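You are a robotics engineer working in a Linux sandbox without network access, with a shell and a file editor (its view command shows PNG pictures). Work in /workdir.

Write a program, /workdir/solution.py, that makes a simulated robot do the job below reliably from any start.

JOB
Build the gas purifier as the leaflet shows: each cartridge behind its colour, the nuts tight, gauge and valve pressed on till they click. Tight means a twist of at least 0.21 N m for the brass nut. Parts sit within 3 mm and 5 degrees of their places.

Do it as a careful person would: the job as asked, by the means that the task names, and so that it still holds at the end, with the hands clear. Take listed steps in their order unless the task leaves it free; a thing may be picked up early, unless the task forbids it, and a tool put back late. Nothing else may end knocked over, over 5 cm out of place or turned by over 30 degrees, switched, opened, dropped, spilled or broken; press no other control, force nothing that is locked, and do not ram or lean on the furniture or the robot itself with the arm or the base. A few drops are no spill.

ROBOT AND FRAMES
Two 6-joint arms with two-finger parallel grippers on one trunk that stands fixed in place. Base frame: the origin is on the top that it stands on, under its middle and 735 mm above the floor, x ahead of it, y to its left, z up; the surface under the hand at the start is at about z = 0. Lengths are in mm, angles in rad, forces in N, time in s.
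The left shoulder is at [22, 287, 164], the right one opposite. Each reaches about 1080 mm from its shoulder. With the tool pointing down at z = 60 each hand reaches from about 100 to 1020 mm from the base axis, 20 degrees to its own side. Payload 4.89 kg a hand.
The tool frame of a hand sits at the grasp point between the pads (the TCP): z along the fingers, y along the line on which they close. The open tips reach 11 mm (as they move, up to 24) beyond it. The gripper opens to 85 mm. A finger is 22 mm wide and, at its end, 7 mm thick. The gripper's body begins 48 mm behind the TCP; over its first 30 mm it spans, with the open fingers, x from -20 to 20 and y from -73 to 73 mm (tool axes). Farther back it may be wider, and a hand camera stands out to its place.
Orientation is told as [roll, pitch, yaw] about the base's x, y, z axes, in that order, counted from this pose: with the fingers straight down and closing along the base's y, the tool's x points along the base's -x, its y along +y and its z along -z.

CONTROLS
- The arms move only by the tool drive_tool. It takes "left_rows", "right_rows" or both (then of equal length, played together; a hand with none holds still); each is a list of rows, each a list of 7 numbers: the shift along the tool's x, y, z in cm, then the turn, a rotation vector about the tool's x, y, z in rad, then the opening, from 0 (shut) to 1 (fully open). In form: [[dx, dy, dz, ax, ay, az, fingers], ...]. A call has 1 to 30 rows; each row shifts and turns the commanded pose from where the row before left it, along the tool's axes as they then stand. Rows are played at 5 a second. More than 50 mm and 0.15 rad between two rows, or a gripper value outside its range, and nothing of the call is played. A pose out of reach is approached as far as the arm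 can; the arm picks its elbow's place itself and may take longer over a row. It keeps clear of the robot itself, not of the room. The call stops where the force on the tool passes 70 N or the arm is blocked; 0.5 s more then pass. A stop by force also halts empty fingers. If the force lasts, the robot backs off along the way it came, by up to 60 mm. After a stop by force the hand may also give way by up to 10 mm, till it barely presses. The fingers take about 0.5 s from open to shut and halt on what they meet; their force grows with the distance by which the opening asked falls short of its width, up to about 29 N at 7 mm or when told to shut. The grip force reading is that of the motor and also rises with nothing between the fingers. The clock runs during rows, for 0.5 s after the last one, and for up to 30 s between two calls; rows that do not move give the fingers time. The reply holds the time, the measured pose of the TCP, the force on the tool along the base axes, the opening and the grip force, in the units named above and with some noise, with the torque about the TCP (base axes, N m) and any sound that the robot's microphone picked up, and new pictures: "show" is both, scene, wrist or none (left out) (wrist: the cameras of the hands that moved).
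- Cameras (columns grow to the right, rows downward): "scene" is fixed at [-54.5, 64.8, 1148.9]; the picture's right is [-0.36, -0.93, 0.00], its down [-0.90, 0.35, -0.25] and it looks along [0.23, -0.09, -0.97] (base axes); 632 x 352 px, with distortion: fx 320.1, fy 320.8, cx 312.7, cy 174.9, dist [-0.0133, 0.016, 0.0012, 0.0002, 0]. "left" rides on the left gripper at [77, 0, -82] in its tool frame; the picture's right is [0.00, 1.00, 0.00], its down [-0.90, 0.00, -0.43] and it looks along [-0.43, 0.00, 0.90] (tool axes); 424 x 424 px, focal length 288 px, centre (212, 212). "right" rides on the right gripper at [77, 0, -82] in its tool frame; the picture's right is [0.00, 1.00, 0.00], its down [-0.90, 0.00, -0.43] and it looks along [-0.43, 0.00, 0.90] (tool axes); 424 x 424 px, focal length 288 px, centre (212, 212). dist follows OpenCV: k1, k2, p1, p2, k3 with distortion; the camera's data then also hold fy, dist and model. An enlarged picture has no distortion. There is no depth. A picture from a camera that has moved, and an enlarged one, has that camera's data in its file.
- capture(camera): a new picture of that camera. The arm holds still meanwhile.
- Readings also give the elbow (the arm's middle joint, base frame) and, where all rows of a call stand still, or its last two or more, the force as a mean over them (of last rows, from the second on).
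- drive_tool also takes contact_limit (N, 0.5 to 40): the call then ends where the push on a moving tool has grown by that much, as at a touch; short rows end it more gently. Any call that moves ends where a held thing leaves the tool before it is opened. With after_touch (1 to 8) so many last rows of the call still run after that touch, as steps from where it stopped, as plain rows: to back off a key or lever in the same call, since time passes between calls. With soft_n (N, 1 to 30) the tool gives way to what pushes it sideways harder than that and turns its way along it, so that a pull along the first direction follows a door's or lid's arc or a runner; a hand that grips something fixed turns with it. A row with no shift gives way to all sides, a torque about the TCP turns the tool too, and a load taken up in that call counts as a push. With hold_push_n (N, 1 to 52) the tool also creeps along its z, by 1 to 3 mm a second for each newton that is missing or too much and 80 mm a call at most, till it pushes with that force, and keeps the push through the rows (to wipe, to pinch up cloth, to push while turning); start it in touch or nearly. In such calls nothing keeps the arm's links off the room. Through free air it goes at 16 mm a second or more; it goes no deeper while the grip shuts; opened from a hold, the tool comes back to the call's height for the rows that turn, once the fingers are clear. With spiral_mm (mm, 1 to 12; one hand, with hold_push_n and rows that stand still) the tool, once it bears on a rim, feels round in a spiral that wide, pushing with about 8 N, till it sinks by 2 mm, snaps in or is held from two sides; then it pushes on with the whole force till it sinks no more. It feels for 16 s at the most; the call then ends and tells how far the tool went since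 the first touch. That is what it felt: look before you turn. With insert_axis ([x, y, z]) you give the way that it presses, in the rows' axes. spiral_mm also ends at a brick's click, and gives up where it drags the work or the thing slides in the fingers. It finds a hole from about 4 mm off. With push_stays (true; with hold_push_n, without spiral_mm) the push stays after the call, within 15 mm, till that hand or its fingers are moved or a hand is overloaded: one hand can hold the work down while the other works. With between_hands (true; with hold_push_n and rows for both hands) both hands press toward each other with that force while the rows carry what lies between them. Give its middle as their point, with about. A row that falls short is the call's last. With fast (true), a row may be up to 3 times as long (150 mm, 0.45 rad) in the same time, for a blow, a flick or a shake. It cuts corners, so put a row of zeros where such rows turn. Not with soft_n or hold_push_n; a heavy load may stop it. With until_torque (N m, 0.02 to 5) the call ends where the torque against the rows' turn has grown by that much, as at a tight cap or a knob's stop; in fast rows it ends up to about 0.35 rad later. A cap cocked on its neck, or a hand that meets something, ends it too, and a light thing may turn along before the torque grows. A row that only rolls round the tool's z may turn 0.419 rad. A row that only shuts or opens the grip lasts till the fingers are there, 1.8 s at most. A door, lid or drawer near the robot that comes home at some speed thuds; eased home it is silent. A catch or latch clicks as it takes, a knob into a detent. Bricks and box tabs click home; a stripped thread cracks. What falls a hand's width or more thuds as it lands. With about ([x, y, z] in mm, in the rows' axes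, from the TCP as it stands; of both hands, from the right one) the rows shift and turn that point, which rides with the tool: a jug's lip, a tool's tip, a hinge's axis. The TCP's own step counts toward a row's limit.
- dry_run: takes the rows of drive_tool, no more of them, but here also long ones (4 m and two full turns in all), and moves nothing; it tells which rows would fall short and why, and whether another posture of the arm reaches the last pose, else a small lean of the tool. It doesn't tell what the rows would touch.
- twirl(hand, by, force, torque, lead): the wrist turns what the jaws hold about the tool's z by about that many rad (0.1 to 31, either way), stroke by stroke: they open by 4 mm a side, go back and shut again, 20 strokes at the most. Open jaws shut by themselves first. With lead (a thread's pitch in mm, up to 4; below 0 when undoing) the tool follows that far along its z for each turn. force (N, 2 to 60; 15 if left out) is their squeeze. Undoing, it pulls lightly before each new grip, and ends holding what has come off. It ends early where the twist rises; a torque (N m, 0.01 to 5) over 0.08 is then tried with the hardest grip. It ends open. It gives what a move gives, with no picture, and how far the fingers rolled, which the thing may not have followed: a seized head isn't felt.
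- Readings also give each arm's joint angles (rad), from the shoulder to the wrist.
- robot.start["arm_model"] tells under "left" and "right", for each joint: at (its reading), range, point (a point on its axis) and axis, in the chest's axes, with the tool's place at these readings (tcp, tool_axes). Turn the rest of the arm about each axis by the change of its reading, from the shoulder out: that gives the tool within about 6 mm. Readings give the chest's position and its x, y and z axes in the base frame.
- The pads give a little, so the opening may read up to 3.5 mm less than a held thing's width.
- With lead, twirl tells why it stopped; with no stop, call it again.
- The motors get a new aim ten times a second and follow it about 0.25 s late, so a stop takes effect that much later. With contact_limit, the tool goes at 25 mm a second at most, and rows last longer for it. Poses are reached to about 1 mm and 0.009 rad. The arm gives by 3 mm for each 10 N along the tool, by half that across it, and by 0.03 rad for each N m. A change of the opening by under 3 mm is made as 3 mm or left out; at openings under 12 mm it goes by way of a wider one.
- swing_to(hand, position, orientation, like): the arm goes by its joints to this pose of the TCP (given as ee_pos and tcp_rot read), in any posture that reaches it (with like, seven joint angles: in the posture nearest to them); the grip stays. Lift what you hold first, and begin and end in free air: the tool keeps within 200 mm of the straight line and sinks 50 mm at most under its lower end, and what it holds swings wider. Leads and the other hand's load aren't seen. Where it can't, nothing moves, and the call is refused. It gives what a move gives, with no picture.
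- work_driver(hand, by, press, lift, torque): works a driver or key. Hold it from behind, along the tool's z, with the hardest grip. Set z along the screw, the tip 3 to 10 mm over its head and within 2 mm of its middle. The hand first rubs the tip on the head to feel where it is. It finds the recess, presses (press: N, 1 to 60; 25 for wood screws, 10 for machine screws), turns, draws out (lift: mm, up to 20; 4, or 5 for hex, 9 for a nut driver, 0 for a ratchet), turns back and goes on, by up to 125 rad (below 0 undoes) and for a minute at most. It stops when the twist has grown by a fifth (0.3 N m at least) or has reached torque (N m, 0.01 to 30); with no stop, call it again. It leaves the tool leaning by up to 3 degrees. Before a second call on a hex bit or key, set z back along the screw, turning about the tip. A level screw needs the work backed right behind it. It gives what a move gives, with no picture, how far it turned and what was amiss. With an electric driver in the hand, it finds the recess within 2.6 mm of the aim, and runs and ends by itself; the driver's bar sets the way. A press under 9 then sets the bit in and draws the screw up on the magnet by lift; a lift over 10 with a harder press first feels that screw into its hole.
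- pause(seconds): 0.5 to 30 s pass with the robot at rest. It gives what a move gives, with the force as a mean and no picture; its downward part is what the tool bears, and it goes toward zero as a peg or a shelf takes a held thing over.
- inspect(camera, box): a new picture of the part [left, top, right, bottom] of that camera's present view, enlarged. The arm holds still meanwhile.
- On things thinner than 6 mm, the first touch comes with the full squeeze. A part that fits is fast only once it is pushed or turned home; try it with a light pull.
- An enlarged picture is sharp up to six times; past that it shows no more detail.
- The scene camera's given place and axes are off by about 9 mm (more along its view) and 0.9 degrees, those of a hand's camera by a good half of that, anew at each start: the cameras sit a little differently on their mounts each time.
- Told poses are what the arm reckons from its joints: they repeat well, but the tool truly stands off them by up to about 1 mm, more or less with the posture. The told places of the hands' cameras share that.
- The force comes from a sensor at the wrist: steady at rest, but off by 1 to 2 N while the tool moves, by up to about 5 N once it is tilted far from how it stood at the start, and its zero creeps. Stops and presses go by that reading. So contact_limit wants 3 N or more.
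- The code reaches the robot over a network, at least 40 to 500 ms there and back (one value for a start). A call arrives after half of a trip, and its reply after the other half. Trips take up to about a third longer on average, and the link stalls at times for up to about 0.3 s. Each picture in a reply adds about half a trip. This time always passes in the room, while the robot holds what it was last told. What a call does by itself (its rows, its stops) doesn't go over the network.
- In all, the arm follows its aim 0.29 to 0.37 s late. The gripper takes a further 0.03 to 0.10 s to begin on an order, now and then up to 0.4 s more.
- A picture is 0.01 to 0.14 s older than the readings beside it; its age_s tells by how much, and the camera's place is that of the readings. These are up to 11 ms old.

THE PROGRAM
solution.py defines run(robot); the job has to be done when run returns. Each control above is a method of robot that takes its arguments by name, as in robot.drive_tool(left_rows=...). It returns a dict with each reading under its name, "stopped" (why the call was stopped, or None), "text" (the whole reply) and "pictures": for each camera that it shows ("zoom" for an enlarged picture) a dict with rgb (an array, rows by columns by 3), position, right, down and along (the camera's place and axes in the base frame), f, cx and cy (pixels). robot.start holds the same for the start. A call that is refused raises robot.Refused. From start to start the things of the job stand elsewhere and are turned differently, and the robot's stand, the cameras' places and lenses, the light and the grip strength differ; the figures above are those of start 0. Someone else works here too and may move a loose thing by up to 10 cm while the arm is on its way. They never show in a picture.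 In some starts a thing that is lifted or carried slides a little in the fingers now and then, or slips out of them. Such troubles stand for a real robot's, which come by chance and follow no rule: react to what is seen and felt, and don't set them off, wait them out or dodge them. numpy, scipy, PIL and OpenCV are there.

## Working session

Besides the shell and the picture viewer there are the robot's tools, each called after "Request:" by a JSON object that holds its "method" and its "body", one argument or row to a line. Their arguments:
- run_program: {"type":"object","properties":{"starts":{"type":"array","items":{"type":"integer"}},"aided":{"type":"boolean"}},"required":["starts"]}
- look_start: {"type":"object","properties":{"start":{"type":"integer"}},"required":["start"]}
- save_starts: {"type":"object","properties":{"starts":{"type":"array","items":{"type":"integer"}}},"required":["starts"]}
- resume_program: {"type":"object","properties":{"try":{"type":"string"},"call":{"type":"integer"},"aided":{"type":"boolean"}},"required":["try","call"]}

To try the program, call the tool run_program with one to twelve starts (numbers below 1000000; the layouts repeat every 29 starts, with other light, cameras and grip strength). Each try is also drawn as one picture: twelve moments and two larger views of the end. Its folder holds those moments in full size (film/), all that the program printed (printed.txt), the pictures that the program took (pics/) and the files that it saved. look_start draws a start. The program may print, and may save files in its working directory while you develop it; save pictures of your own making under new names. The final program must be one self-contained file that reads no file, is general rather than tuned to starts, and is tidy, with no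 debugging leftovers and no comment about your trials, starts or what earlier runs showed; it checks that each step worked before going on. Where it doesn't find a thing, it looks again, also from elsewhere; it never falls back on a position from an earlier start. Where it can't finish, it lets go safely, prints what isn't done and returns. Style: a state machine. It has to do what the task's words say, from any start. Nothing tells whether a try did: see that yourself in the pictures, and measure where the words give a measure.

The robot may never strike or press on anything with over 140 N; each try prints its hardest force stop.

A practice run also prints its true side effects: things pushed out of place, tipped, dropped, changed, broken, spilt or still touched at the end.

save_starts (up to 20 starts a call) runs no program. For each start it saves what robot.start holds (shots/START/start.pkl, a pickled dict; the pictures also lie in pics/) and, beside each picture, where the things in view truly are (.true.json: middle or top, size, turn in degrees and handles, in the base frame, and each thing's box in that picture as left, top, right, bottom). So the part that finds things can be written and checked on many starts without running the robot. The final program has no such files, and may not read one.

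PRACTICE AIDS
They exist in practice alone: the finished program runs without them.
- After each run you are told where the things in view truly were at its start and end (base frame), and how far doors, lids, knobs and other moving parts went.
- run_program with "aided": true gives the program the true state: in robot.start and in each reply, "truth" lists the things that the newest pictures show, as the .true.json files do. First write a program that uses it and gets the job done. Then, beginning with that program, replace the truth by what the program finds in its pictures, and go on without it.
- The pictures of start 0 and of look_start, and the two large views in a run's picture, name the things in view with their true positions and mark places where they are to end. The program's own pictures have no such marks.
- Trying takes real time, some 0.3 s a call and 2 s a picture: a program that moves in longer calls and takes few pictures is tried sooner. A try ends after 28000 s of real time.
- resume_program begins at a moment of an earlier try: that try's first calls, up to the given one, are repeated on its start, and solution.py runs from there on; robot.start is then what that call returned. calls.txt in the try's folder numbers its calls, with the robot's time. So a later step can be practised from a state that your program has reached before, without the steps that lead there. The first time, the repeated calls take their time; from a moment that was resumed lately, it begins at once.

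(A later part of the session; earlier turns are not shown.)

View /tmp/m.png

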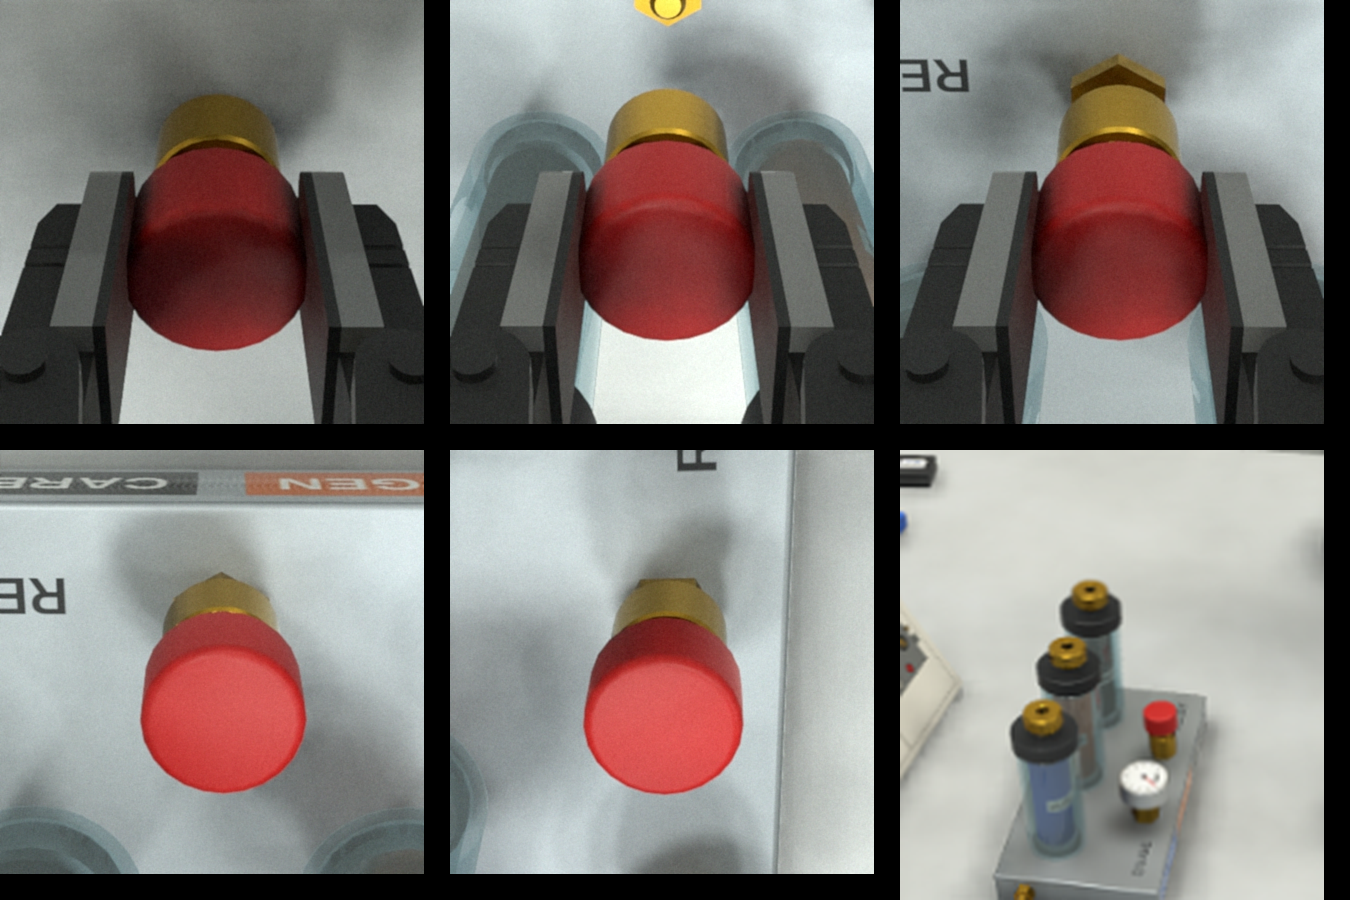

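Request:
{"method": "run_program", "body": {
  "starts": [459,460,461,462,463,464,465,466,467,468]
}}

```text
start 459: the program ran to its end; ended at 1465 s after 582 calls; force stops 0; side effects: none; picture: runs/054_start459/film.png
truly, at the start (base frame, mm): drying cartridge middle [179.0, 80.0, 42.0], turned -75.0 degrees; column sleeve middle [312.0, 190.0, 50.0], turned 31.0 degrees; column lid middle [355.0, -458.0, 11.0], turned -3.0 degrees; oxygen cartridge middle [92.0, 167.0, 42.0], turned -118.0 degrees; column sleeve middle [357.0, 1.0, 50.0], turned 102.0 degrees; column lid middle [328.0, -223.0, 11.0], turned 77.0 degrees; carbon cartridge middle [82.0, -179.0, 42.0], turned -103.0 degrees; column sleeve middle [245.0, -2.0, 50.0], turned -146.0 degrees; column lid middle [368.0, -328.0, 11.0], turned -84.0 degrees; brass nut middle [291.0, -395.0, 9.0], turned -121.0 degrees; brass nut middle [215.0, -424.0, 9.0], turned -99.0 degrees; brass nut middle [164.0, -522.0, 9.0], turned -79.0 degrees; pressure gauge middle [453.0, -387.0, 18.0], turned -91.0 degrees; relief valve middle [363.0, -528.0, 20.0], turned -111.0 degrees; purifier leaflet middle [531.0, -115.0, 133.0], turned -86.0 degrees
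truly, at the end (base frame, mm): drying cartridge middle [253.0, -140.0, 80.0], turned -105.0 degrees; column sleeve middle [254.0, -141.0, 80.0], turned 16.0 degrees; column lid middle [254.0, -300.0, 133.0], turned 101.0 degrees; oxygen cartridge middle [254.0, -221.0, 80.0], turned -163.0 degrees; column sleeve middle [253.0, -300.0, 80.0], turned 116.0 degrees; column lid middle [254.0, -220.0, 133.0], turned -43.0 degrees; carbon cartridge middle [254.0, -299.0, 80.0], turned -166.0 degrees; column sleeve middle [253.0, -220.0, 80.0], turned -146.0 degrees; column lid middle [254.0, -140.0, 133.0], turned -84.0 degrees; brass nut middle [254.0, -300.0, 152.0], turned -74.0 degrees; brass nut middle [254.0, -140.0, 152.0], turned -111.0 degrees; brass nut middle [254.0, -220.0, 152.0], turned -57.0 degrees; pressure gauge middle [190.0, -180.0, 53.0], turned -121.0 degrees; relief valve middle [190.0, -260.0, 55.0], turned 68.0 degrees
truly, parts that move: brown sample box lid flap turns from 90 (shut) to 0 (open) degrees: 0 at the start, 0 to 0 on the way, 0 at the end
grasp: the brass nut slipped out of the fingers
The purifier is built.

start 460: the program ran to its end; ended at 1541 s after 541 calls; force stops 0; side effects: none; picture: runs/054_start460/film.png
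truly, at the start (base frame, mm): drying cartridge middle [345.0, 135.0, 42.0], turned -52.0 degrees; column sleeve middle [85.0, 175.0, 50.0], turned 69.0 degrees; column lid middle [118.0, -92.0, 11.0], turned 72.0 degrees; oxygen cartridge middle [324.0, 286.0, 42.0], turned 137.0 degrees; column sleeve middle [154.0, 8.0, 50.0], turned -149.0 degrees; column lid middle [46.0, -252.0, 11.0], turned -32.0 degrees; carbon cartridge middle [280.0, 209.0, 42.0], turned -105.0 degrees; column sleeve middle [156.0, 153.0, 50.0], turned 93.0 degrees; column lid middle [485.0, -452.0, 11.0], turned -31.0 degrees; brass nut middle [173.0, -236.0, 9.0], turned -63.0 degrees; brass nut middle [226.0, -321.0, 9.0], turned -139.0 degrees; brass nut middle [225.0, -423.0, 9.0], turned -122.0 degrees; pressure gauge middle [323.0, -327.0, 18.0], turned -70.0 degrees; relief valve middle [467.0, -320.0, 20.0], turned -71.0 degrees; purifier leaflet middle [566.0, -20.0, 133.0], turned -94.0 degrees
truly, at the end (base frame, mm): drying cartridge middle [304.0, 10.0, 80.0], turned -68.0 degrees; column sleeve middle [305.0, 10.0, 80.0], turned -6.0 degrees; column lid middle [304.0, -150.0, 133.0], turned 56.0 degrees; oxygen cartridge middle [303.0, -70.0, 80.0], turned 106.0 degrees; column sleeve middle [303.0, -150.0, 80.0], turned -119.0 degrees; column lid middle [304.0, 10.0, 133.0], turned -76.0 degrees; carbon cartridge middle [303.0, -150.0, 80.0], turned -165.0 degrees; column sleeve middle [304.0, -70.0, 80.0], turned 93.0 degrees; column lid middle [305.0, -70.0, 133.0], turned 45.0 degrees; brass nut middle [304.0, -70.0, 152.0], turned -93.0 degrees; brass nut middle [304.0, -150.0, 152.0], turned 173.0 degrees; brass nut middle [304.0, 10.0, 152.0], turned -111.0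 degrees; pressure gauge middle [240.0, -30.0, 53.0], turned -69.0 degrees; relief valve middle [240.0, -110.0, 55.0], turned -56.0 degrees
The purifier is built.

start 461: the program ran to its end; ended at 1318 s after 521 calls; force stops 0; side effects: none; picture: runs/054_start461/film.png
truly, at the start (base frame, mm): drying cartridge middle [171.0, 172.0, 42.0], turned 155.0 degrees; column sleeve middle [418.0, 221.0, 50.0], turned -92.0 degrees; column lid middle [455.0, -475.0, 11.0], turned 53.0 degrees; oxygen cartridge middle [241.0, 449.0, 42.0], turned -108.0 degrees; column sleeve middle [181.0, 71.0, 50.0], turned 118.0 degrees; column lid middle [410.0, -352.0, 11.0], turned 90.0 degrees; carbon cartridge middle [291.0, 192.0, 42.0], turned 166.0 degrees; column sleeve middle [413.0, 398.0, 50.0], turned -61.0 degrees; column lid middle [154.0, -186.0, 11.0], turned -102.0 degrees; brass nut middle [290.0, -206.0, 9.0], turned 17.0 degrees; brass nut middle [228.0, -281.0, 9.0], turned 92.0 degrees; brass nut middle [155.0, -337.0, 9.0], turned -123.0 degrees; pressure gauge middle [303.0, -264.0, 18.0], turned -82.0 degrees; relief valve middle [333.0, -371.0, 14.0], turned -101.0 degrees; purifier leaflet middle [577.0, -131.0, 133.0], turned -90.0 degrees
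truly, at the end (base frame, mm): drying cartridge middle [303.0, 60.0, 80.0], turned 156.0 degrees; column sleeve middle [304.0, 60.0, 80.0], turned -92.0 degrees; column lid middle [305.0, -100.0, 133.0], turned 128.0 degrees; oxygen cartridge middle [305.0, -20.0, 80.0], turned -78.0 degrees; column sleeve middle [304.0, -100.0, 80.0], turned 103.0 degrees; column lid middle [304.0, 60.0, 133.0], turned 165.0 degrees; carbon cartridge middle [304.0, -101.0, 80.0], turned 136.0 degrees; column sleeve middle [305.0, -19.0, 80.0], turned 44.0 degrees; column lid middle [304.0, -20.0, 133.0], turned -87.0 degrees; brass nut middle [304.0, 60.0, 152.0], turned -48.0 degrees; brass nut middle [304.0, -100.0, 152.0], turned 46.0 degrees; brass nut middle [304.0, -20.0, 152.0], turned -34.0 degrees; pressure gauge middle [240.0, 20.0, 53.0], turned -82.0 degrees; relief valve middle [240.0, -60.0, 55.0], turned -14.0 degrees
The purifier is built.

start 462: the program ran to its end; ended at 1506 s after 612 calls; force stops 0; side effects: none; picture: runs/054_start462/film.png
truly, at the start (base frame, mm): drying cartridge middle [230.0, 233.0, 42.0], turned -109.0 degrees; column lid middle [401.0, -122.0, 11.0], turned -18.0 degrees; oxygen cartridge middle [347.0, 282.0, 42.0], turned -108.0 degrees; column sleeve middle [415.0, -5.0, 50.0], turned 168.0 degrees; column lid middle [226.0, -260.0, 11.0], turned -161.0 degrees; carbon cartridge middle [124.0, 69.0, 42.0], turned -56.0 degrees; column sleeve middle [364.0, 100.0, 50.0], turned -153.0 degrees; column lid middle [311.0, -489.0, 11.0], turned -108.0 degrees; brass nut middle [113.0, -219.0, 9.0], turned 18.0 degrees; brass nut middle [294.0, -275.0, 9.0], turned -75.0 degrees; brass nut middle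 [183.0, -359.0, 9.0], turned 55.0 degrees; pressure gauge middle [432.0, -311.0, 18.0], turned -74.0 degrees; relief valve middle [413.0, -389.0, 14.0], turned 176.0 degrees; purifier leaflet middle [583.0, 9.0, 133.0], turned -91.0 degrees
truly, at the end (base frame, mm): drying cartridge middle [304.0, 10.0, 80.0], turned -139.0 degrees; column sleeve middle [303.0, -70.0, 80.0], turned -51.0 degrees; column lid middle [304.0, 10.0, 133.0], turned -138.0 degrees; oxygen cartridge middle [305.0, -70.0, 80.0], turned -145.0 degrees; column sleeve middle [304.0, -150.0, 80.0], turned -132.0 degrees; column lid middle [305.0, -150.0, 133.0], turned -131.0 degrees; carbon cartridge middle [304.0, -149.0, 80.0], turned -101.0 degrees; column sleeve middle [304.0, 10.0, 80.0], turned -138.0 degrees; column lid middle [304.0, -70.0, 133.0], turned -3.0 degrees; brass nut middle [304.0, -150.0, 152.0], turned -40.0 degrees; brass nut middle [304.0, 10.0, 152.0], turned -123.0 degrees; brass nut middle [304.0, -70.0, 152.0], turned -14.0 degrees; pressure gauge middle [240.0, -30.0, 53.0], turned -74.0 degrees; relief valve middle [240.0, -110.0, 55.0], turned -75.0 degrees
The purifier is built.

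start 463: the program ran to its end; ended at 1592 s after 621 calls; force stops 0; side effects: none; picture: runs/054_start463/film.png
truly, at the start (base frame, mm): drying cartridge middle [327.0, 151.0, 42.0], turned 120.0 degrees; column sleeve middle [165.0, -178.0, 50.0], turned -88.0 degrees; column lid middle [191.0, -377.0, 11.0], turned 178.0 degrees; oxygen cartridge middle [290.0, 274.0, 42.0], turned -92.0 degrees; column sleeve middle [87.0, 183.0, 50.0], turned -6.0 degrees; column lid middle [108.0, -301.0, 11.0], turned -155.0 degrees; carbon cartridge middle [129.0, -43.0, 42.0], turned 41.0 degrees; column sleeve middle [152.0, 273.0, 50.0], turned 118.0 degrees; column lid middle [362.0, -553.0, 11.0], turned -60.0 degrees; brass nut middle [234.0, -317.0, 9.0], turned -101.0 degrees; brass nut middle [377.0, -296.0, 9.0], turned 42.0 degrees; brass nut middle [236.0, -485.0, 9.0], turned -115.0 degrees; pressure gauge middle [323.0, -359.0, 18.0], turned -63.0 degrees; relief valve middle [398.0, -435.0, 20.0], turned -90.0 degrees; purifier leaflet middle [578.0, -166.0, 133.0], turned -95.0 degrees
truly, at the end (base frame, mm): drying cartridge middle [305.0, -40.0, 80.0], turned 120.0 degrees; column sleeve middle [304.0, -41.0, 80.0], turned -88.0 degrees; column lid middle [304.0, -120.0, 133.0], turned -153.0 degrees; oxygen cartridge middle [303.0, -120.0, 80.0], turned -76.0 degrees; column sleeve middle [304.0, -119.0, 80.0], turned -36.0 degrees; column lid middle [304.0, -201.0, 133.0], turned 5.0 degrees; carbon cartridge middle [303.0, -200.0, 80.0], turned -125.0 degrees; column sleeve middle [304.0, -200.0, 80.0], turned 80.0 degrees; column lid middle [304.0, -40.0, 133.0], turned -12.0 degrees; brass nut middle [304.0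, -200.0, 152.0], turned 98.0 degrees; brass nut middle [304.0, -40.0, 152.0], turned 42.0 degrees; brass nut middle [304.0, -120.0, 152.0], turned -122.0 degrees; pressure gauge middle [240.0, -80.0, 53.0], turned -33.0 degrees; relief valve middle [241.0, -160.0, 55.0], turned -60.0 degrees
truly, parts that move: brown sample box lid flap turns from 90 (shut) to 0 (open) degrees: 0 at the start, 0 to 0 on the way, 0 at the end; brown sample box lid turns from 90 (shut) to 0 (open) degrees: 0 at the start, 0 to 0 on the way, 0 at the end
carry: the sleeve has shifted in the fingers
carry: the sleeve has shifted in the fingers
grasp: the brass nut slipped out of the fingers
The purifier is built.

start 464: the program ran to its end; ended at 1787 s after 700 calls; force stops 0; side effects: none; picture: runs/054_start464/film.png
truly, at the start (base frame, mm): drying cartridge middle [266.0, 184.0, 42.0], turned -132.0 degrees; column sleeve middle [516.0, 293.0, 50.0], turned 25.0 degrees; column lid middle [433.0, -536.0, 11.0], turned 67.0 degrees; oxygen cartridge middle [121.0, 237.0, 42.0], turned -73.0 degrees; column sleeve middle [77.0, 89.0, 50.0], turned -27.0 degrees; column lid middle [277.0, -545.0, 11.0], turned 103.0 degrees; carbon cartridge middle [182.0, 70.0, 42.0], turned -54.0 degrees; column sleeve middle [340.0, 82.0, 50.0], turned -40.0 degrees; column lid middle [49.0, -283.0, 11.0], turned -49.0 degrees; brass nut middle [144.0, -283.0, 9.0], turned -87.0 degrees; brass nut middle [237.0, -331.0, 9.0], turned 163.0 degrees; brass nut middle [219.0, -415.0, 9.0], turned -115.0 degrees; pressure gauge middle [410.0, -311.0, 18.0], turned 53.0 degrees; relief valve middle [296.0, -439.0, 14.0], turned -75.0 degrees; purifier leaflet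 middle [593.0, -102.0, 133.0], turned -90.0 degrees
truly, at the end (base frame, mm): drying cartridge middle [304.0, -41.0, 80.0], turned -162.0 degrees; column sleeve middle [305.0, -120.0, 80.0], turned 40.0 degrees; column lid middle [304.0, -201.0, 133.0], turned -161.0 degrees; oxygen cartridge middle [304.0, -121.0, 80.0], turned -133.0 degrees; column sleeve middle [305.0, -200.0, 80.0], turned -42.0 degrees; column lid middle [304.0, -121.0, 133.0], turned -133.0 degrees; carbon cartridge middle [304.0, -199.0, 80.0], turned -131.0 degrees; column sleeve middle [304.0, -40.0, 80.0], turned -39.0 degrees; column lid middle [305.0, -40.0, 133.0], turned -125.0 degrees; brass nut middle [304.0, -200.0, 152.0], turned 133.0 degrees; brass nut middle [304.0, -120.0, 152.0], turned 75.0 degrees; brass nut middle [304.0, -40.0, 152.0], turned -82.0 degrees; pressure gauge middle [240.0, -80.0, 53.0], turned 52.0 degrees; relief valve middle [240.0, -160.0, 55.0], turned -14.0 degrees
carry: the lid slipped out of the fingers
carry: the lid has shifted in the fingers
carry: the brass nut slipped out of the fingers
The purifier is built.

start 465: the program ran to its end; ended at 1735 s after 698 calls; force stops 0; side effects: none; picture: runs/054_start465/film.png
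truly, at the start (base frame, mm): column sleeve middle [405.0, -104.0, 50.0], turned -95.0 degrees; column lid middle [127.0, -64.0, 11.0], turned 28.0 degrees; oxygen cartridge middle [333.0, 501.0, 42.0], turned 77.0 degrees; column sleeve middle [525.0, 332.0, 50.0], turned -111.0 degrees; column lid middle [264.0, -376.0, 11.0], turned 81.0 degrees; carbon cartridge middle [353.0, 241.0, 42.0], turned -98.0 degrees; column sleeve middle [170.0, 199.0, 50.0], turned 58.0 degrees; column lid middle [142.0, -157.0, 11.0], turned 178.0 degrees; brass nut middle [270.0, -184.0, 9.0], turned 167.0 degrees; brass nut middle [301.0, -277.0, 9.0], turned -60.0 degrees; brass nut middle [156.0, -294.0, 9.0], turned -80.0 degrees; pressure gauge middle [334.0, -194.0, 18.0], turned -154.0 degrees; relief valve middle [461.0, -259.0, 14.0], turned 92.0 degrees; purifier leaflet middle [580.0, 5.0, 133.0], turned -88.0 degrees; strontium ball middle [580.0, 725.0, 27.0], turned 180.0 degrees; strontium ball middle [652.0, 725.0, 27.0], turned 180.0 degrees
truly, at the end (base frame, mm): drying cartridge middle [305.0, 110.0, 80.0], turned 22.0 degrees; column sleeve middle [304.0, 110.0, 80.0], turned -53.0 degrees; column lid middle [304.0, 30.0, 133.0], turned -2.0 degrees; oxygen cartridge middle [304.0, 29.0, 80.0], turned -133.0 degrees; column sleeve middle [304.0, 30.0, 80.0], turned 144.0 degrees; column lid middle [304.0, -50.0, 133.0], turned 156.0 degrees; carbon cartridge middle [304.0, -51.0, 80.0], turned -158.0 degrees; column sleeve middle [305.0, -50.0, 80.0], turned 12.0 degrees; column lid middle [304.0, 110.0, 133.0], turned -167.0 degrees; brass nut middle [304.0, 110.0, 152.0], turned -24.0 degrees; brass nut middle [304.0, 30.0, 152.0], turned 45.0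 degrees; brass nut middle [304.0, -50.0, 152.0], turned -118.0 degrees; pressure gauge middle [240.0, 70.0, 53.0], turned -169.0 degrees; relief valve middle [240.0, -10.0, 55.0], turned 170.0 degrees
grasp: the sleeve slipped out of the fingers
grasp: the brass nut slipped out of the fingers
grasp: the brass nut slipped out of the fingers
grasp: the brass nut slipped out of the fingers
grasp: the brass nut slipped out of the fingers
The purifier is built.

start 466: the program ran to its end; ended at 1299 s after 513 calls; force stops 0; side effects: none; picture: runs/054_start466/film.png
truly, at the start (base frame, mm): drying cartridge middle [320.0, 140.0, 42.0], turned -15.0 degrees; column sleeve middle [416.0, 22.0, 50.0], turned -170.0 degrees; column lid middle [118.0, -39.0, 11.0], turned -177.0 degrees; oxygen cartridge middle [271.0, 270.0, 42.0], turned 89.0 degrees; column sleeve middle [163.0, 173.0, 50.0], turned 98.0 degrees; column lid middle [408.0, -58.0, 11.0], turned -157.0 degrees; carbon cartridge middle [174.0, 76.0, 42.0], turned -90.0 degrees; column sleeve middle [392.0, 252.0, 50.0], turned -53.0 degrees; column lid middle [342.0, -505.0, 11.0], turned 63.0 degrees; brass nut middle [348.0, -236.0, 9.0], turned -102.0 degrees; brass nut middle [266.0, -328.0, 9.0], turned 50.0 degrees; brass nut middle [312.0, -418.0, 9.0], turned -100.0 degrees; pressure gauge middle [411.0, -290.0, 18.0], turned -92.0 degrees; relief valve middle [378.0, -399.0, 20.0], turned -75.0 degrees; purifier leaflet middle [566.0, -138.0, 133.0], turned -91.0 degrees; pellet case middle [620.0, -470.0, 9.0], turned -8.0 degrees
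truly, at the end (base frame, mm): drying cartridge middle [305.0, 10.0, 80.0], turned -30.0 degrees; column sleeve middle [304.0, -151.0, 80.0], turned -156.0 degrees; column lid middle [304.0, -70.0, 133.0], turned -148.0 degrees; oxygen cartridge middle [304.0, -70.0, 80.0], turned 59.0 degrees; column sleeve middle [303.0, -71.0, 80.0], turned 83.0 degrees; column lid middle [304.0, 10.0, 133.0], turned 98.0 degrees; carbon cartridge middle [305.0, -150.0, 80.0], turned -135.0 degrees; column sleeve middle [304.0, 11.0, 80.0], turned -68.0 degrees; column lid middle [304.0, -150.0, 133.0], turned 153.0 degrees; brass nut middle [304.0, 10.0, 152.0], turned 135.0 degrees; brass nut middle [304.0, -150.0, 152.0], turned 44.0 degrees; brass nut middle [304.0, -70.0, 152.0], turned -121.0 degrees; pressure gauge middle [240.0, -30.0, 53.0], turned -93.0 degrees; relief valve middle [240.0, -110.0, 55.0], turned -45.0 degrees
The purifier is built.

start 467: the program ran to its end; ended at 1473 s after 585 calls; force stops 0; side effects: none; picture: runs/054_start467/film.png
truly, at the start (base frame, mm): drying cartridge middle [350.0, 291.0, 42.0], turned -44.0 degrees; column sleeve middle [146.0, -48.0, 50.0], turned 124.0 degrees; column lid middle [397.0, -125.0, 11.0], turned 170.0 degrees; oxygen cartridge middle [293.0, 318.0, 42.0], turned -102.0 degrees; column sleeve middle [369.0, 179.0, 50.0], turned 75.0 degrees; column lid middle [118.0, -129.0, 11.0], turned -88.0 degrees; carbon cartridge middle [157.0, 122.0, 42.0], turned 64.0 degrees; column sleeve middle [347.0, 383.0, 50.0], turned -7.0 degrees; column lid middle [57.0, -256.0, 11.0], turned 90.0 degrees; brass nut middle [223.0, -219.0, 9.0], turned -105.0 degrees; brass nut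 middle [339.0, -193.0, 9.0], turned -86.0 degrees; brass nut middle [325.0, -340.0, 9.0], turned -72.0 degrees; pressure gauge middle [317.0, -256.0, 18.0], turned -68.0 degrees; relief valve middle [399.0, -266.0, 20.0], turned -111.0 degrees; purifier leaflet middle [568.0, -131.0, 133.0], turned -83.0 degrees
truly, at the end (base frame, mm): drying cartridge middle [304.0, 60.0, 80.0], turned -59.0 degrees; column sleeve middle [304.0, 59.0, 80.0], turned 156.0 degrees; column lid middle [304.0, -20.0, 133.0], turned 65.0 degrees; oxygen cartridge middle [305.0, -20.0, 80.0], turned -58.0 degrees; column sleeve middle [304.0, -20.0, 80.0], turned 90.0 degrees; column lid middle [304.0, 60.0, 133.0], turned -89.0 degrees; carbon cartridge middle [304.0, -100.0, 80.0], turned 19.0 degrees; column sleeve middle [305.0, -100.0, 80.0], turned -22.0 degrees; column lid middle [304.0, -99.0, 133.0], turned 117.0 degrees; brass nut middle [304.0, 60.0, 152.0], turned -92.0 degrees; brass nut middle [304.0, -20.0, 152.0], turned 158.0 degrees; brass nut middle [304.0, -100.0, 152.0], turned -63.0 degrees; pressure gauge middle [240.0, 20.0, 53.0], turned -68.0 degrees; relief valve middle [240.0, -60.0, 55.0], turned -110.0 degrees
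carry: the lid slipped out of the fingers
The purifier is built.

start 468: the program ran to its end; ended at 1419 s after 578 calls; force stops 0; side effects: none; picture: runs/054_start468/film.png
truly, at the start (base frame, mm): drying cartridge middle [307.0, 149.0, 42.0], turned -67.0 degrees; column sleeve middle [117.0, 79.0, 50.0], turned -109.0 degrees; column lid middle [398.0, -154.0, 11.0], turned -141.0 degrees; oxygen cartridge middle [167.0, 179.0, 42.0], turned 77.0 degrees; column sleeve middle [409.0, 72.0, 50.0], turned 20.0 degrees; column lid middle [346.0, -389.0, 11.0], turned -162.0 degrees; carbon cartridge middle [216.0, 122.0, 42.0], turned -128.0 degrees; column sleeve middle [501.0, 99.0, 50.0], turned -157.0 degrees; column lid middle [425.0, -452.0, 11.0], turned 4.0 degrees; brass nut middle [197.0, -293.0, 9.0], turned -120.0 degrees; brass nut middle [113.0, -270.0, 9.0], turned -85.0 degrees; pressure gauge middle [399.0, -300.0, 18.0], turned -106.0 degrees; relief valve middle [256.0, -325.0, 20.0], turned -96.0 degrees; wafer case middle [620.0, -640.0, 9.0], turned 6.0 degrees; pellet case middle [620.0, -520.0, 9.0], turned -8.0 degrees; purifier leaflet middle [565.0, -181.0, 133.0], turned -93.0 degrees
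truly, at the end (base frame, mm): drying cartridge middle [304.0, -41.0, 80.0], turned -82.0 degrees; column sleeve middle [304.0, -199.0, 80.0], turned -139.0 degrees; column lid middle [304.0, -200.0, 133.0], turned 114.0 degrees; oxygen cartridge middle [304.0, -119.0, 80.0], turned 62.0 degrees; column sleeve middle [303.0, -40.0, 80.0], turned 20.0 degrees; column lid middle [304.0, -40.0, 133.0], turned -120.0 degrees; carbon cartridge middle [304.0, -200.0, 80.0], turned -158.0 degrees; column sleeve middle [304.0, -121.0, 80.0], turned -172.0 degrees; column lid middle [304.0, -120.0, 133.0], turned 94.0 degrees; brass nut middle [304.0, -200.0, 152.0], turned 94.0 degrees; brass nut middle [304.0, -40.0, 152.0], turned 131.0 degrees; brass nut middle [304.0, -120.0, 152.0], turned -119.0 degrees; pressure gauge middle [240.0, -80.0, 53.0], turned -105.0 degrees; relief valve middle [240.0, -160.0, 55.0], turned -96.0 degrees
truly, parts that move: brown sample box lid flap turns from 90 (shut) to 0 (open) degrees: 0 at the start, 0 to 0 on the way, 0 at the end
The purifier is built.
```

Request:
{"method": "run_program", "body": {
  "starts": [469,470,471,472,473,474,475,476,477,478]
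}}

```text
start 469: the program ran to its end; ended at 1425 s after 594 calls; force stops 0; side effects: none; picture: runs/055_start469/film.png
truly, at the start (base frame, mm): drying cartridge middle [187.0, 90.0, 42.0], turned 63.0 degrees; column sleeve middle [439.0, 57.0, 50.0], turned -168.0 degrees; column lid middle [322.0, -414.0, 11.0], turned 16.0 degrees; oxygen cartridge middle [282.0, 256.0, 42.0], turned 107.0 degrees; column sleeve middle [401.0, 180.0, 50.0], turned -8.0 degrees; column lid middle [427.0, -40.0, 11.0], turned 121.0 degrees; carbon cartridge middle [286.0, 137.0, 42.0], turned -70.0 degrees; column sleeve middle [160.0, 287.0, 50.0], turned 17.0 degrees; column lid middle [192.0, -342.0, 11.0], turned 12.0 degrees; brass nut middle [339.0, -300.0, 9.0], turned -84.0 degrees; brass nut middle [192.0, -257.0, 9.0], turned -63.0 degrees; brass nut middle [95.0, -305.0, 9.0], turned -97.0 degrees; pressure gauge middle [447.0, -254.0, 18.0], turned 165.0 degrees; relief valve middle [507.0, -271.0, 20.0], turned -64.0 degrees; purifier leaflet middle [605.0, -22.0, 133.0], turned -91.0 degrees; pellet case middle [620.0, -470.0, 9.0], turned -8.0 degrees
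truly, at the end (base frame, mm): drying cartridge middle [304.0, 10.0, 80.0], turned 49.0 degrees; column sleeve middle [303.0, -150.0, 80.0], turned -152.0 degrees; column lid middle [304.0, -150.0, 133.0], turned 126.0 degrees; oxygen cartridge middle [304.0, -71.0, 80.0], turned 77.0 degrees; column sleeve middle [304.0, 9.0, 80.0], turned -8.0 degrees; column lid middle [305.0, 9.0, 133.0], turned 105.0 degrees; carbon cartridge middle [304.0, -150.0, 80.0], turned -103.0 degrees; column sleeve middle [304.0, -70.0, 80.0], turned -53.0 degrees; column lid middle [304.0, -70.0, 133.0], turned 41.0 degrees; brass nut middle [304.0, 10.0, 152.0], turned -85.0 degrees; brass nut middle [304.0, -150.0, 152.0], turned -109.0 degrees; brass nut middle [304.0, -70.0, 152.0], turned 101.0 degrees; pressure gauge middle [240.0, -30.0, 53.0], turned 165.0 degrees; relief valve middle [240.0, -110.0, 55.0], turned 179.0 degrees
grasp: the relief valve slipped out of the fingers
The purifier is built.

start 470: the program ran to its end; ended at 1412 s after 509 calls; force stops 0; side effects: none; picture: runs/055_start470/film.png
truly, at the start (base frame, mm): column sleeve middle [371.0, 319.0, 50.0], turned -22.0 degrees; column lid middle [63.0, -252.0, 11.0], turned -112.0 degrees; oxygen cartridge middle [241.0, 327.0, 42.0], turned 130.0 degrees; column sleeve middle [237.0, 516.0, 50.0], turned 111.0 degrees; column lid middle [416.0, -29.0, 11.0], turned 155.0 degrees; carbon cartridge middle [175.0, 139.0, 42.0], turned -72.0 degrees; column sleeve middle [413.0, 172.0, 50.0], turned -126.0 degrees; column lid middle [233.0, -446.0, 11.0], turned 9.0 degrees; brass nut middle [335.0, -158.0, 9.0], turned 129.0 degrees; brass nut middle [129.0, -134.0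, 9.0], turned -93.0 degrees; brass nut middle [170.0, -216.0, 9.0], turned -62.0 degrees; pressure gauge middle [395.0, -192.0, 18.0], turned -87.0 degrees; relief valve middle [468.0, -226.0, 20.0], turned -109.0 degrees; purifier leaflet middle [591.0, 42.0, 133.0], turned -90.0 degrees
truly, at the end (base frame, mm): drying cartridge middle [304.0, 110.0, 80.0], turned -170.0 degrees; column sleeve middle [303.0, 109.0, 80.0], turned -37.0 degrees; column lid middle [304.0, -50.0, 133.0], turned -113.0 degrees; oxygen cartridge middle [304.0, 31.0, 80.0], turned 102.0 degrees; column sleeve middle [304.0, -50.0, 80.0], turned 96.0 degrees; column lid middle [305.0, 30.0, 133.0], turned 154.0 degrees; carbon cartridge middle [304.0, -51.0, 80.0], turned -101.0 degrees; column sleeve middle [305.0, 30.0, 80.0], turned -111.0 degrees; column lid middle [304.0, 109.0, 133.0], turned 69.0 degrees; brass nut middle [304.0, 30.0, 152.0], turned 28.0 degrees; brass nut middle [304.0, 110.0, 152.0], turned -122.0 degrees; brass nut middle [304.0, -50.0, 152.0], turned -109.0 degrees; pressure gauge middle [240.0, 70.0, 53.0], turned -102.0 degrees; relief valve middle [240.0, -10.0, 55.0], turned -110.0 degrees
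The purifier is built.

start 471: the program ran to its end; ended at 1539 s after 566 calls; force stops 0; side effects: none; picture: runs/055_start471/film.png
truly, at the start (base frame, mm): drying cartridge middle [357.0, 244.0, 42.0], turned -52.0 degrees; column sleeve middle [185.0, -126.0, 50.0], turned -37.0 degrees; column lid middle [314.0, -439.0, 11.0], turned 116.0 degrees; oxygen cartridge middle [225.0, 259.0, 42.0], turned 30.0 degrees; column sleeve middle [164.0, 90.0, 50.0], turned 41.0 degrees; column lid middle [304.0, -352.0, 11.0], turned -53.0 degrees; carbon cartridge middle [255.0, 84.0, 42.0], turned -5.0 degrees; column sleeve middle [412.0, 168.0, 50.0], turned -9.0 degrees; column lid middle [394.0, -192.0, 11.0], turned 101.0 degrees; brass nut middle [171.0, -262.0, 9.0], turned -15.0 degrees; brass nut middle [238.0, -344.0, 9.0], turned -99.0 degrees; brass nut middle [149.0, -313.0, 9.0], turned -98.0 degrees; pressure gauge middle [361.0, -274.0, 18.0], turned 167.0 degrees; relief valve middle [472.0, -359.0, 14.0], turned 45.0 degrees; purifier leaflet middle [578.0, -81.0, 133.0], turned -89.0 degrees; pellet case middle [620.0, -470.0, 9.0], turned -8.0 degrees
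truly, at the end (base frame, mm): drying cartridge middle [305.0, 10.0, 80.0], turned -82.0 degrees; column sleeve middle [303.0, 10.0, 80.0], turned -36.0 degrees; column lid middle [305.0, -70.0, 133.0], turned -154.0 degrees; oxygen cartridge middle [304.0, -70.0, 80.0], turned 0.0 degrees; column sleeve middle [305.0, -150.0, 80.0], turned 26.0 degrees; column lid middle [304.0, 10.0, 133.0], turned 36.0 degrees; carbon cartridge middle [304.0, -151.0, 80.0], turned -141.0 degrees; column sleeve middle [305.0, -70.0, 80.0], turned 6.0 degrees; column lid middle [304.0, -150.0, 133.0], turned 131.0 degrees; brass nut middle [304.0, -150.0, 152.0], turned -85.0 degrees; brass nut middle [304.0, 10.0, 152.0], turned -113.0 degrees; brass nut middle [304.0, -70.0, 152.0], turned -160.0 degrees; pressure gauge middle [240.0, -30.0, 53.0], turned 171.0 degrees; relief valve middle [240.0, -110.0, 55.0], turned 89.0 degrees
The purifier is built.

start 472: the program ran to its end; ended at 1301 s after 524 calls; force stops 0; side effects: none; picture: runs/055_start472/film.png
truly, at the start (base frame, mm): drying cartridge middle [268.0, 171.0, 42.0], turned 11.0 degrees; column sleeve middle [343.0, 70.0, 50.0], turned 79.0 degrees; column lid middle [525.0, -289.0, 11.0], turned -87.0 degrees; oxygen cartridge middle [228.0, 268.0, 42.0], turned -104.0 degrees; column sleeve middle [113.0, 93.0, 50.0], turned 37.0 degrees; column lid middle [135.0, -72.0, 11.0], turned -47.0 degrees; carbon cartridge middle [172.0, 4.0, 42.0], turned 89.0 degrees; column sleeve middle [269.0, 350.0, 50.0], turned -52.0 degrees; brass nut middle [252.0, -345.0, 9.0], turned -54.0 degrees; brass nut middle [380.0, -327.0, 9.0], turned 76.0 degrees; pressure gauge middle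 [420.0, -267.0, 18.0], turned 48.0 degrees; relief valve middle [373.0, -429.0, 20.0], turned -100.0 degrees; purifier leaflet middle [573.0, 10.0, 133.0], turned -86.0 degrees; pellet case middle [620.0, -520.0, 9.0], turned -8.0 degrees; brown sample box right lid wing middle [792.0, -475.0, 2.0], turned to 0.0 degrees (shut 90.0, open 0.0); box leaflet middle [930.0, -311.0, 133.0], turned 0.0 degrees
truly, at the end (base frame, mm): drying cartridge middle [304.0, -41.0, 80.0], turned -4.0 degrees; column sleeve middle [305.0, -200.0, 80.0], turned 94.0 degrees; column lid middle [304.0, -120.0, 133.0], turned -57.0 degrees; oxygen cartridge middle [303.0, -120.0, 80.0], turned -119.0 degrees; column sleeve middle [304.0, -41.0, 80.0], turned 7.0 degrees; column lid middle [304.0, -41.0, 133.0], turned -94.0 degrees; carbon cartridge middle [303.0, -199.0, 80.0], turned 45.0 degrees; column sleeve middle [305.0, -120.0, 80.0], turned -67.0 degrees; column lid middle [305.0, -200.0, 133.0], turned -34.0 degrees; brass nut middle [304.0, -120.0, 152.0], turned 103.0 degrees; brass nut middle [304.0, -200.0, 152.0], turned -79.0 degrees; brass nut middle [304.0, -40.0, 152.0], turned 33.0 degrees; pressure gauge middle [240.0, -80.0, 53.0], turned 33.0 degrees; relief valve middle [240.0, -160.0, 55.0], turned -71.0 degrees
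truly, parts that move: brown sample box right lid wing turns from 90 (shut) to 0 (open) degrees: 0 at the start, 0 to 0 on the way, 0 at the end; brown sample box lid flap turns from 90 (shut) to 0 (open) degrees: 0 at the start, 0 to 0 on the way, 0 at the end
The purifier is built.

start 473: the program ran to its end; ended at 1499 s after 562 calls; force stops 0; side effects: none; picture: runs/055_start473/film.png
truly, at the start (base frame, mm): drying cartridge middle [192.0, 35.0, 42.0], turned -58.0 degrees; column sleeve middle [73.0, -92.0, 50.0], turned -179.0 degrees; column lid middle [168.0, -34.0, 11.0], turned -21.0 degrees; oxygen cartridge middle [312.0, 265.0, 42.0], turned 56.0 degrees; column sleeve middle [306.0, 90.0, 50.0], turned 54.0 degrees; column lid middle [501.0, -409.0, 11.0], turned -128.0 degrees; carbon cartridge middle [216.0, 96.0, 42.0], turned -83.0 degrees; column sleeve middle [400.0, 26.0, 50.0], turned -168.0 degrees; column lid middle [378.0, -219.0, 11.0], turned -140.0 degrees; brass nut middle [118.0, -222.0, 9.0], turned -62.0 degrees; brass nut middle [239.0, -390.0, 9.0], turned -118.0 degrees; brass nut middle [289.0, -478.0, 9.0], turned -125.0 degrees; pressure gauge middle [311.0, -342.0, 18.0], turned -122.0 degrees; relief valve middle [322.0, -409.0, 14.0], turned 163.0 degrees; purifier leaflet middle [575.0, -93.0, 133.0], turned -99.0 degrees; pellet case middle [620.0, -520.0, 9.0], turned -8.0 degrees
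truly, at the end (base frame, mm): drying cartridge middle [304.0, -41.0, 80.0], turned -73.0 degrees; column sleeve middle [304.0, -40.0, 80.0], turned 150.0 degrees; column lid middle [304.0, -40.0, 133.0], turned -7.0 degrees; oxygen cartridge middle [305.0, -120.0, 80.0], turned 27.0 degrees; column sleeve middle [304.0, -120.0, 80.0], turned 54.0 degrees; column lid middle [304.0, -200.0, 133.0], turned -67.0 degrees; carbon cartridge middle [304.0, -200.0, 80.0], turned 97.0 degrees; column sleeve middle [303.0, -201.0, 80.0], turned -168.0 degrees; column lid middle [305.0, -120.0, 133.0], turned 115.0 degrees; brass nut middle [304.0, -120.0, 152.0], turned -80.0 degrees; brass nut middle [304.0, -40.0, 152.0], turned 57.0 degrees; brass nut middle [304.0, -200.0, 152.0], turned -88.0 degrees; pressure gauge middle [240.0, -80.0, 53.0], turned -62.0 degrees; relief valve middle [240.0, -160.0, 55.0], turned -163.0 degrees
truly, parts that move: brown sample box lid flap turns from 90 (shut) to 0 (open) degrees: 0 at the start, 0 to 0 on the way, 0 at the end
The purifier is built.

start 474: the program ran to its end; ended at 1299 s after 531 calls; force stops 0; side effects: none; picture: runs/055_start474/film.png
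truly, at the start (base frame, mm): drying cartridge middle [167.0, 219.0, 42.0], turned -122.0 degrees; column sleeve middle [125.0, -114.0, 50.0], turned 137.0 degrees; column lid middle [435.0, -414.0, 11.0], turned 16.0 degrees; oxygen cartridge middle [297.0, 309.0, 42.0], turned -59.0 degrees; column sleeve middle [99.0, 100.0, 50.0], turned -67.0 degrees; column lid middle [324.0, -424.0, 11.0], turned -139.0 degrees; carbon cartridge middle [111.0, 17.0, 42.0], turned -61.0 degrees; column sleeve middle [416.0, 336.0, 50.0], turned 165.0 degrees; column lid middle [45.0, -246.0, 11.0], turned 20.0 degrees; brass nut middle [142.0, -230.0, 9.0], turned 163.0 degrees; brass nut middle [272.0, -331.0, 9.0], turned -79.0 degrees; brass nut middle [206.0, -335.0, 9.0], turned -156.0 degrees; pressure gauge middle [484.0, -274.0, 18.0], turned -136.0 degrees; relief valve middle [342.0, -347.0, 20.0], turned -56.0 degrees; purifier leaflet middle [546.0, 39.0, 133.0], turned -101.0 degrees; pellet case middle [620.0, -470.0, 9.0], turned -8.0 degrees
truly, at the end (base frame, mm): drying cartridge middle [305.0, 10.0, 80.0], turned 163.0 degrees; column sleeve middle [304.0, 9.0, 80.0], turned 122.0 degrees; column lid middle [305.0, -70.0, 133.0], turned 90.0 degrees; oxygen cartridge middle [305.0, -70.0, 80.0], turned -104.0 degrees; column sleeve middle [305.0, -150.0, 80.0], turned -97.0 degrees; column lid middle [304.0, -150.0, 133.0], turned -20.0 degrees; carbon cartridge middle [304.0, -150.0, 80.0], turned 44.0 degrees; column sleeve middle [304.0, -70.0, 80.0], turned 165.0 degrees; column lid middle [304.0, 10.0, 133.0], turned -24.0 degrees; brass nut middle [304.0, 10.0, 152.0], turned 18.0 degrees; brass nut middle [304.0, -150.0, 152.0], turned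 -100.0 degrees; brass nut middle [304.0, -70.0, 152.0], turned -141.0 degrees; pressure gauge middle [240.0, -30.0, 53.0], turned -136.0 degrees; relief valve middle [240.0, -110.0, 55.0], turned -42.0 degrees
The purifier is built.

start 475: the program ran to its end; ended at 1330 s after 503 calls; force stops 0; side effects: none; picture: runs/055_start475/film.png
truly, at the start (base frame, mm): drying cartridge middle [103.0, 243.0, 42.0], turned -104.0 degrees; column sleeve middle [404.0, 115.0, 50.0], turned 167.0 degrees; column lid middle [323.0, -276.0, 11.0], turned 107.0 degrees; oxygen cartridge middle [334.0, 333.0, 42.0], turned -126.0 degrees; column sleeve middle [442.0, 321.0, 50.0], turned -90.0 degrees; carbon cartridge middle [357.0, 229.0, 42.0], turned 18.0 degrees; column sleeve middle [132.0, 62.0, 50.0], turned 117.0 degrees; column lid middle [194.0, -456.0, 11.0], turned 122.0 degrees; brass nut middle [195.0, -140.0, 9.0], turned -53.0 degrees; brass nut middle [191.0, -207.0, 9.0], turned -98.0 degrees; brass nut middle [230.0, -318.0, 9.0], turned -105.0 degrees; pressure gauge middle [313.0, -195.0, 18.0], turned 12.0 degrees; relief valve middle [397.0, -152.0, 20.0], turned -126.0 degrees; pellet case middle [620.0, -370.0, 9.0], turned -8.0 degrees; brown sample box right lid wing middle [792.0, -325.0, 2.0], turned to 0.0 degrees (shut 90.0, open 0.0); brown sample box lid flap middle [705.0, -420.0, 2.0], turned to 0.0 degrees (shut 90.0, open 0.0)
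truly, at the end (base frame, mm): drying cartridge middle [303.0, 110.0, 80.0], turned -167.0 degrees; column sleeve middle [304.0, -49.0, 80.0], turned -175.0 degrees; column lid middle [304.0, -50.0, 133.0], turned 107.0 degrees; oxygen cartridge middle [304.0, 31.0, 80.0], turned -141.0 degrees; column sleeve middle [304.0, 110.0, 80.0], turned -90.0 degrees; column lid middle [304.0, 30.0, 133.0], turned -93.0 degrees; carbon cartridge middle [305.0, -50.0, 80.0], turned 18.0 degrees; column sleeve middle [304.0, 31.0, 80.0], turned 117.0 degrees; column lid middle [304.0, 110.0, 133.0], turned 179.0 degrees; brass nut middle [304.0, 110.0, 152.0], turned -93.0 degrees; brass nut middle [304.0, -50.0, 152.0], turned -124.0 degrees; brass nut middle [304.0, 30.0, 152.0], turned -125.0 degrees; pressure gauge middle [240.0, 70.0, 53.0], turned -3.0 degrees; relief valve middle [240.0, -10.0, 55.0], turned -126.0 degrees
truly, parts that move: brown sample box right lid wing turns from 90 (shut) to 0 (open) degrees: 0 at the start, 0 to 0 on the way, 0 at the end; brown sample box lid flap turns from 90 (shut) to 0 (open) degrees: 0 at the start, 0 to 0 on the way, 0 at the end
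approach: the right arm did not reach its aim: it fell short
approach: the right arm did not reach its aim: it fell short
The purifier is built.

start 476: the program ran to its end; ended at 1318 s after 552 calls; force stops 0; side effects: none; picture: runs/055_start476/film.png
truly, at the start (base frame, mm): drying cartridge middle [122.0, 209.0, 42.0], turned -53.0 degrees; column sleeve middle [186.0, -26.0, 50.0], turned 101.0 degrees; column lid middle [75.0, -118.0, 11.0], turned -104.0 degrees; oxygen cartridge middle [251.0, 311.0, 42.0], turned -51.0 degrees; column sleeve middle [319.0, 307.0, 50.0], turned 172.0 degrees; carbon cartridge middle [298.0, 189.0, 42.0], turned -143.0 degrees; column sleeve middle [100.0, 133.0, 50.0], turned -160.0 degrees; column lid middle [409.0, -70.0, 11.0], turned -76.0 degrees; brass nut middle [218.0, -255.0, 9.0], turned -32.0 degrees; brass nut middle [181.0, -372.0, 9.0], turned -94.0 degrees; brass nut middle [299.0, -413.0, 9.0], turned 41.0 degrees; pressure gauge middle [312.0, -259.0, 18.0], turned -53.0 degrees; relief valve middle [379.0, -338.0, 20.0], turned -68.0 degrees; purifier leaflet middle [583.0, -62.0, 133.0], turned -84.0 degrees; box leaflet middle [930.0, -261.0, 133.0], turned 0.0 degrees; pellet case middle [620.0, -470.0, 9.0], turned -8.0 degrees
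truly, at the end (base frame, mm): drying cartridge middle [303.0, 10.0, 80.0], turned -113.0 degrees; column sleeve middle [305.0, -70.0, 80.0], turned 101.0 degrees; column lid middle [305.0, 10.0, 133.0], turned -149.0 degrees; oxygen cartridge middle [304.0, -71.0, 80.0], turned -21.0 degrees; column sleeve middle [304.0, 11.0, 80.0], turned 158.0 degrees; column lid middle [305.0, -70.0, 133.0], turned -159.0 degrees; carbon cartridge middle [304.0, -150.0, 80.0], turned 157.0 degrees; column sleeve middle [304.0, -149.0, 80.0], turned 170.0 degrees; column lid middle [304.0, -150.0, 133.0], turned -167.0 degrees; brass nut middle [304.0, -150.0, 152.0], turned -94.0 degrees; brass nut middle [304.0, -70.0, 152.0], turned 22.0 degrees; brass nut middle [304.0, 10.0, 152.0], turned 55.0 degrees; pressure gauge middle [240.0, -30.0, 53.0], turned -113.0 degrees; relief valve middle [240.0, -110.0, 55.0], turned -53.0 degrees
truly, parts that move: brown sample box lid flap turns from 90 (shut) to 0 (open) degrees: 0 at the start, 0 to 0 on the way, 0 at the end
The purifier is built.

start 477: the program ran to its end; ended at 1671 s after 713 calls; force stops 0; side effects: none; picture: runs/055_start477/film.png
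truly, at the start (base frame, mm): drying cartridge middle [391.0, 167.0, 42.0], turned -35.0 degrees; column sleeve middle [186.0, -168.0, 50.0], turned -21.0 degrees; column lid middle [162.0, -501.0, 11.0], turned 107.0 degrees; oxygen cartridge middle [222.0, 253.0, 42.0], turned 70.0 degrees; column sleeve middle [149.0, 18.0, 50.0], turned -119.0 degrees; column lid middle [408.0, -187.0, 11.0], turned 107.0 degrees; carbon cartridge middle [215.0, 104.0, 42.0], turned 64.0 degrees; column sleeve middle [318.0, 285.0, 50.0], turned -19.0 degrees; column lid middle [203.0, -299.0, 11.0], turned -116.0 degrees; brass nut middle [305.0, -302.0, 9.0], turned 60.0 degrees; brass nut middle [111.0, -286.0, 9.0], turned -70.0 degrees; brass nut middle [223.0, -371.0, 9.0], turned -105.0 degrees; pressure gauge middle [407.0, -302.0, 18.0], turned -56.0 degrees; relief valve middle [286.0, -377.0, 20.0], turned -105.0 degrees; purifier leaflet middle [576.0, -109.0, 133.0], turned -91.0 degrees
truly, at the end (base frame, mm): drying cartridge middle [303.0, 10.0, 80.0], turned -50.0 degrees; column sleeve middle [304.0, 11.0, 80.0], turned -81.0 degrees; column lid middle [304.0, -70.0, 133.0], turned 2.0 degrees; oxygen cartridge middle [304.0, -69.0, 80.0], turned 40.0 degrees; column sleeve middle [304.0, -150.0, 80.0], turned 166.0 degrees; column lid middle [304.0, -150.0, 133.0], turned 137.0 degrees; carbon cartridge middle [303.0, -150.0, 80.0], turned 10.0 degrees; column sleeve middle [303.0, -70.0, 80.0], turned -20.0 degrees; column lid middle [305.0, 10.0, 133.0], turned -117.0 degrees; brass nut middle [304.0, 10.0, 152.0], turned 23.0 degrees; brass nut middle [304.0, -150.0, 152.0], turned 177.0 degrees; brass nut middle [304.0, -70.0, 152.0], turned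 -134.0 degrees; pressure gauge middle [240.0, -30.0, 53.0], turned -56.0 degrees; relief valve middle [240.0, -110.0, 55.0], turned 32.0 degrees
grasp: the relief valve slipped out of the fingers
grasp: the relief valve slipped out of the fingers
The purifier is built.

start 478: the program ran to its end; ended at 1909 s after 725 calls; force stops 0; side effects: none; picture: runs/055_start478/film.png
truly, at the start (base frame, mm): drying cartridge middle [210.0, 194.0, 42.0], turned -105.0 degrees; column sleeve middle [85.0, 184.0, 50.0], turned 148.0 degrees; column lid middle [251.0, -525.0, 11.0], turned 82.0 degrees; oxygen cartridge middle [147.0, 292.0, 42.0], turned 134.0 degrees; column sleeve middle [316.0, 206.0, 50.0], turned 27.0 degrees; column lid middle [457.0, -431.0, 11.0], turned -48.0 degrees; carbon cartridge middle [166.0, 8.0, 42.0], turned -76.0 degrees; column sleeve middle [103.0, -59.0, 50.0], turned -11.0 degrees; column lid middle [236.0, -312.0, 11.0], turned 95.0 degrees; brass nut middle [94.0, -227.0, 9.0], turned -63.0 degrees; brass nut middle [172.0, -385.0, 9.0], turned -101.0 degrees; pressure gauge middle [361.0, -311.0, 18.0], turned -83.0 degrees; relief valve middle [376.0, -405.0, 14.0], turned 94.0 degrees; purifier leaflet middle [540.0, -36.0, 133.0], turned -90.0 degrees; pellet case middle [620.0, -470.0, 9.0], turned -8.0 degrees
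truly, at the end (base frame, mm): drying cartridge middle [304.0, 10.0, 80.0], turned -135.0 degrees; column sleeve middle [304.0, -150.0, 80.0], turned 118.0 degrees; column lid middle [305.0, -150.0, 133.0], turned 97.0 degrees; oxygen cartridge middle [303.0, -71.0, 80.0], turned 43.0 degrees; column sleeve middle [304.0, 11.0, 80.0], turned 12.0 degrees; column lid middle [305.0, 10.0, 133.0], turned 56.0 degrees; carbon cartridge middle [304.0, -151.0, 80.0], turned 140.0 degrees; column sleeve middle [305.0, -70.0, 80.0], turned -56.0 degrees; column lid middle [304.0, -70.0, 133.0], turned -85.0 degrees; brass nut middle [304.0, 10.0, 152.0], turned 162.0 degrees; brass nut middle [304.0, -150.0, 152.0], turned 120.0 degrees; brass nut middle [304.0, -70.0, 152.0], turned -123.0 degrees; pressure gauge middle [240.0, -30.0, 53.0], turned -82.0 degrees; relief valve middle [241.0, -110.0, 55.0], turned -178.0 degrees
truly, parts that move: brown sample box lid flap turns from 90 (shut) to 0 (open) degrees: 0 at the start, 0 to 0 on the way, 0 at the end
grasp: the carbon cartridge slipped out of the fingers
grasp: the lid slipped out of the fingers
grasp: the lid slipped out of the fingers
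carry: the brass nut slipped out of the fingers
carry: the brass nut slipped out of the fingers
grasp: the brass nut slipped out of the fingers
grasp: the brass nut slipped out of the fingers
grasp: the brass nut slipped out of the fingers
The purifier is built.
```

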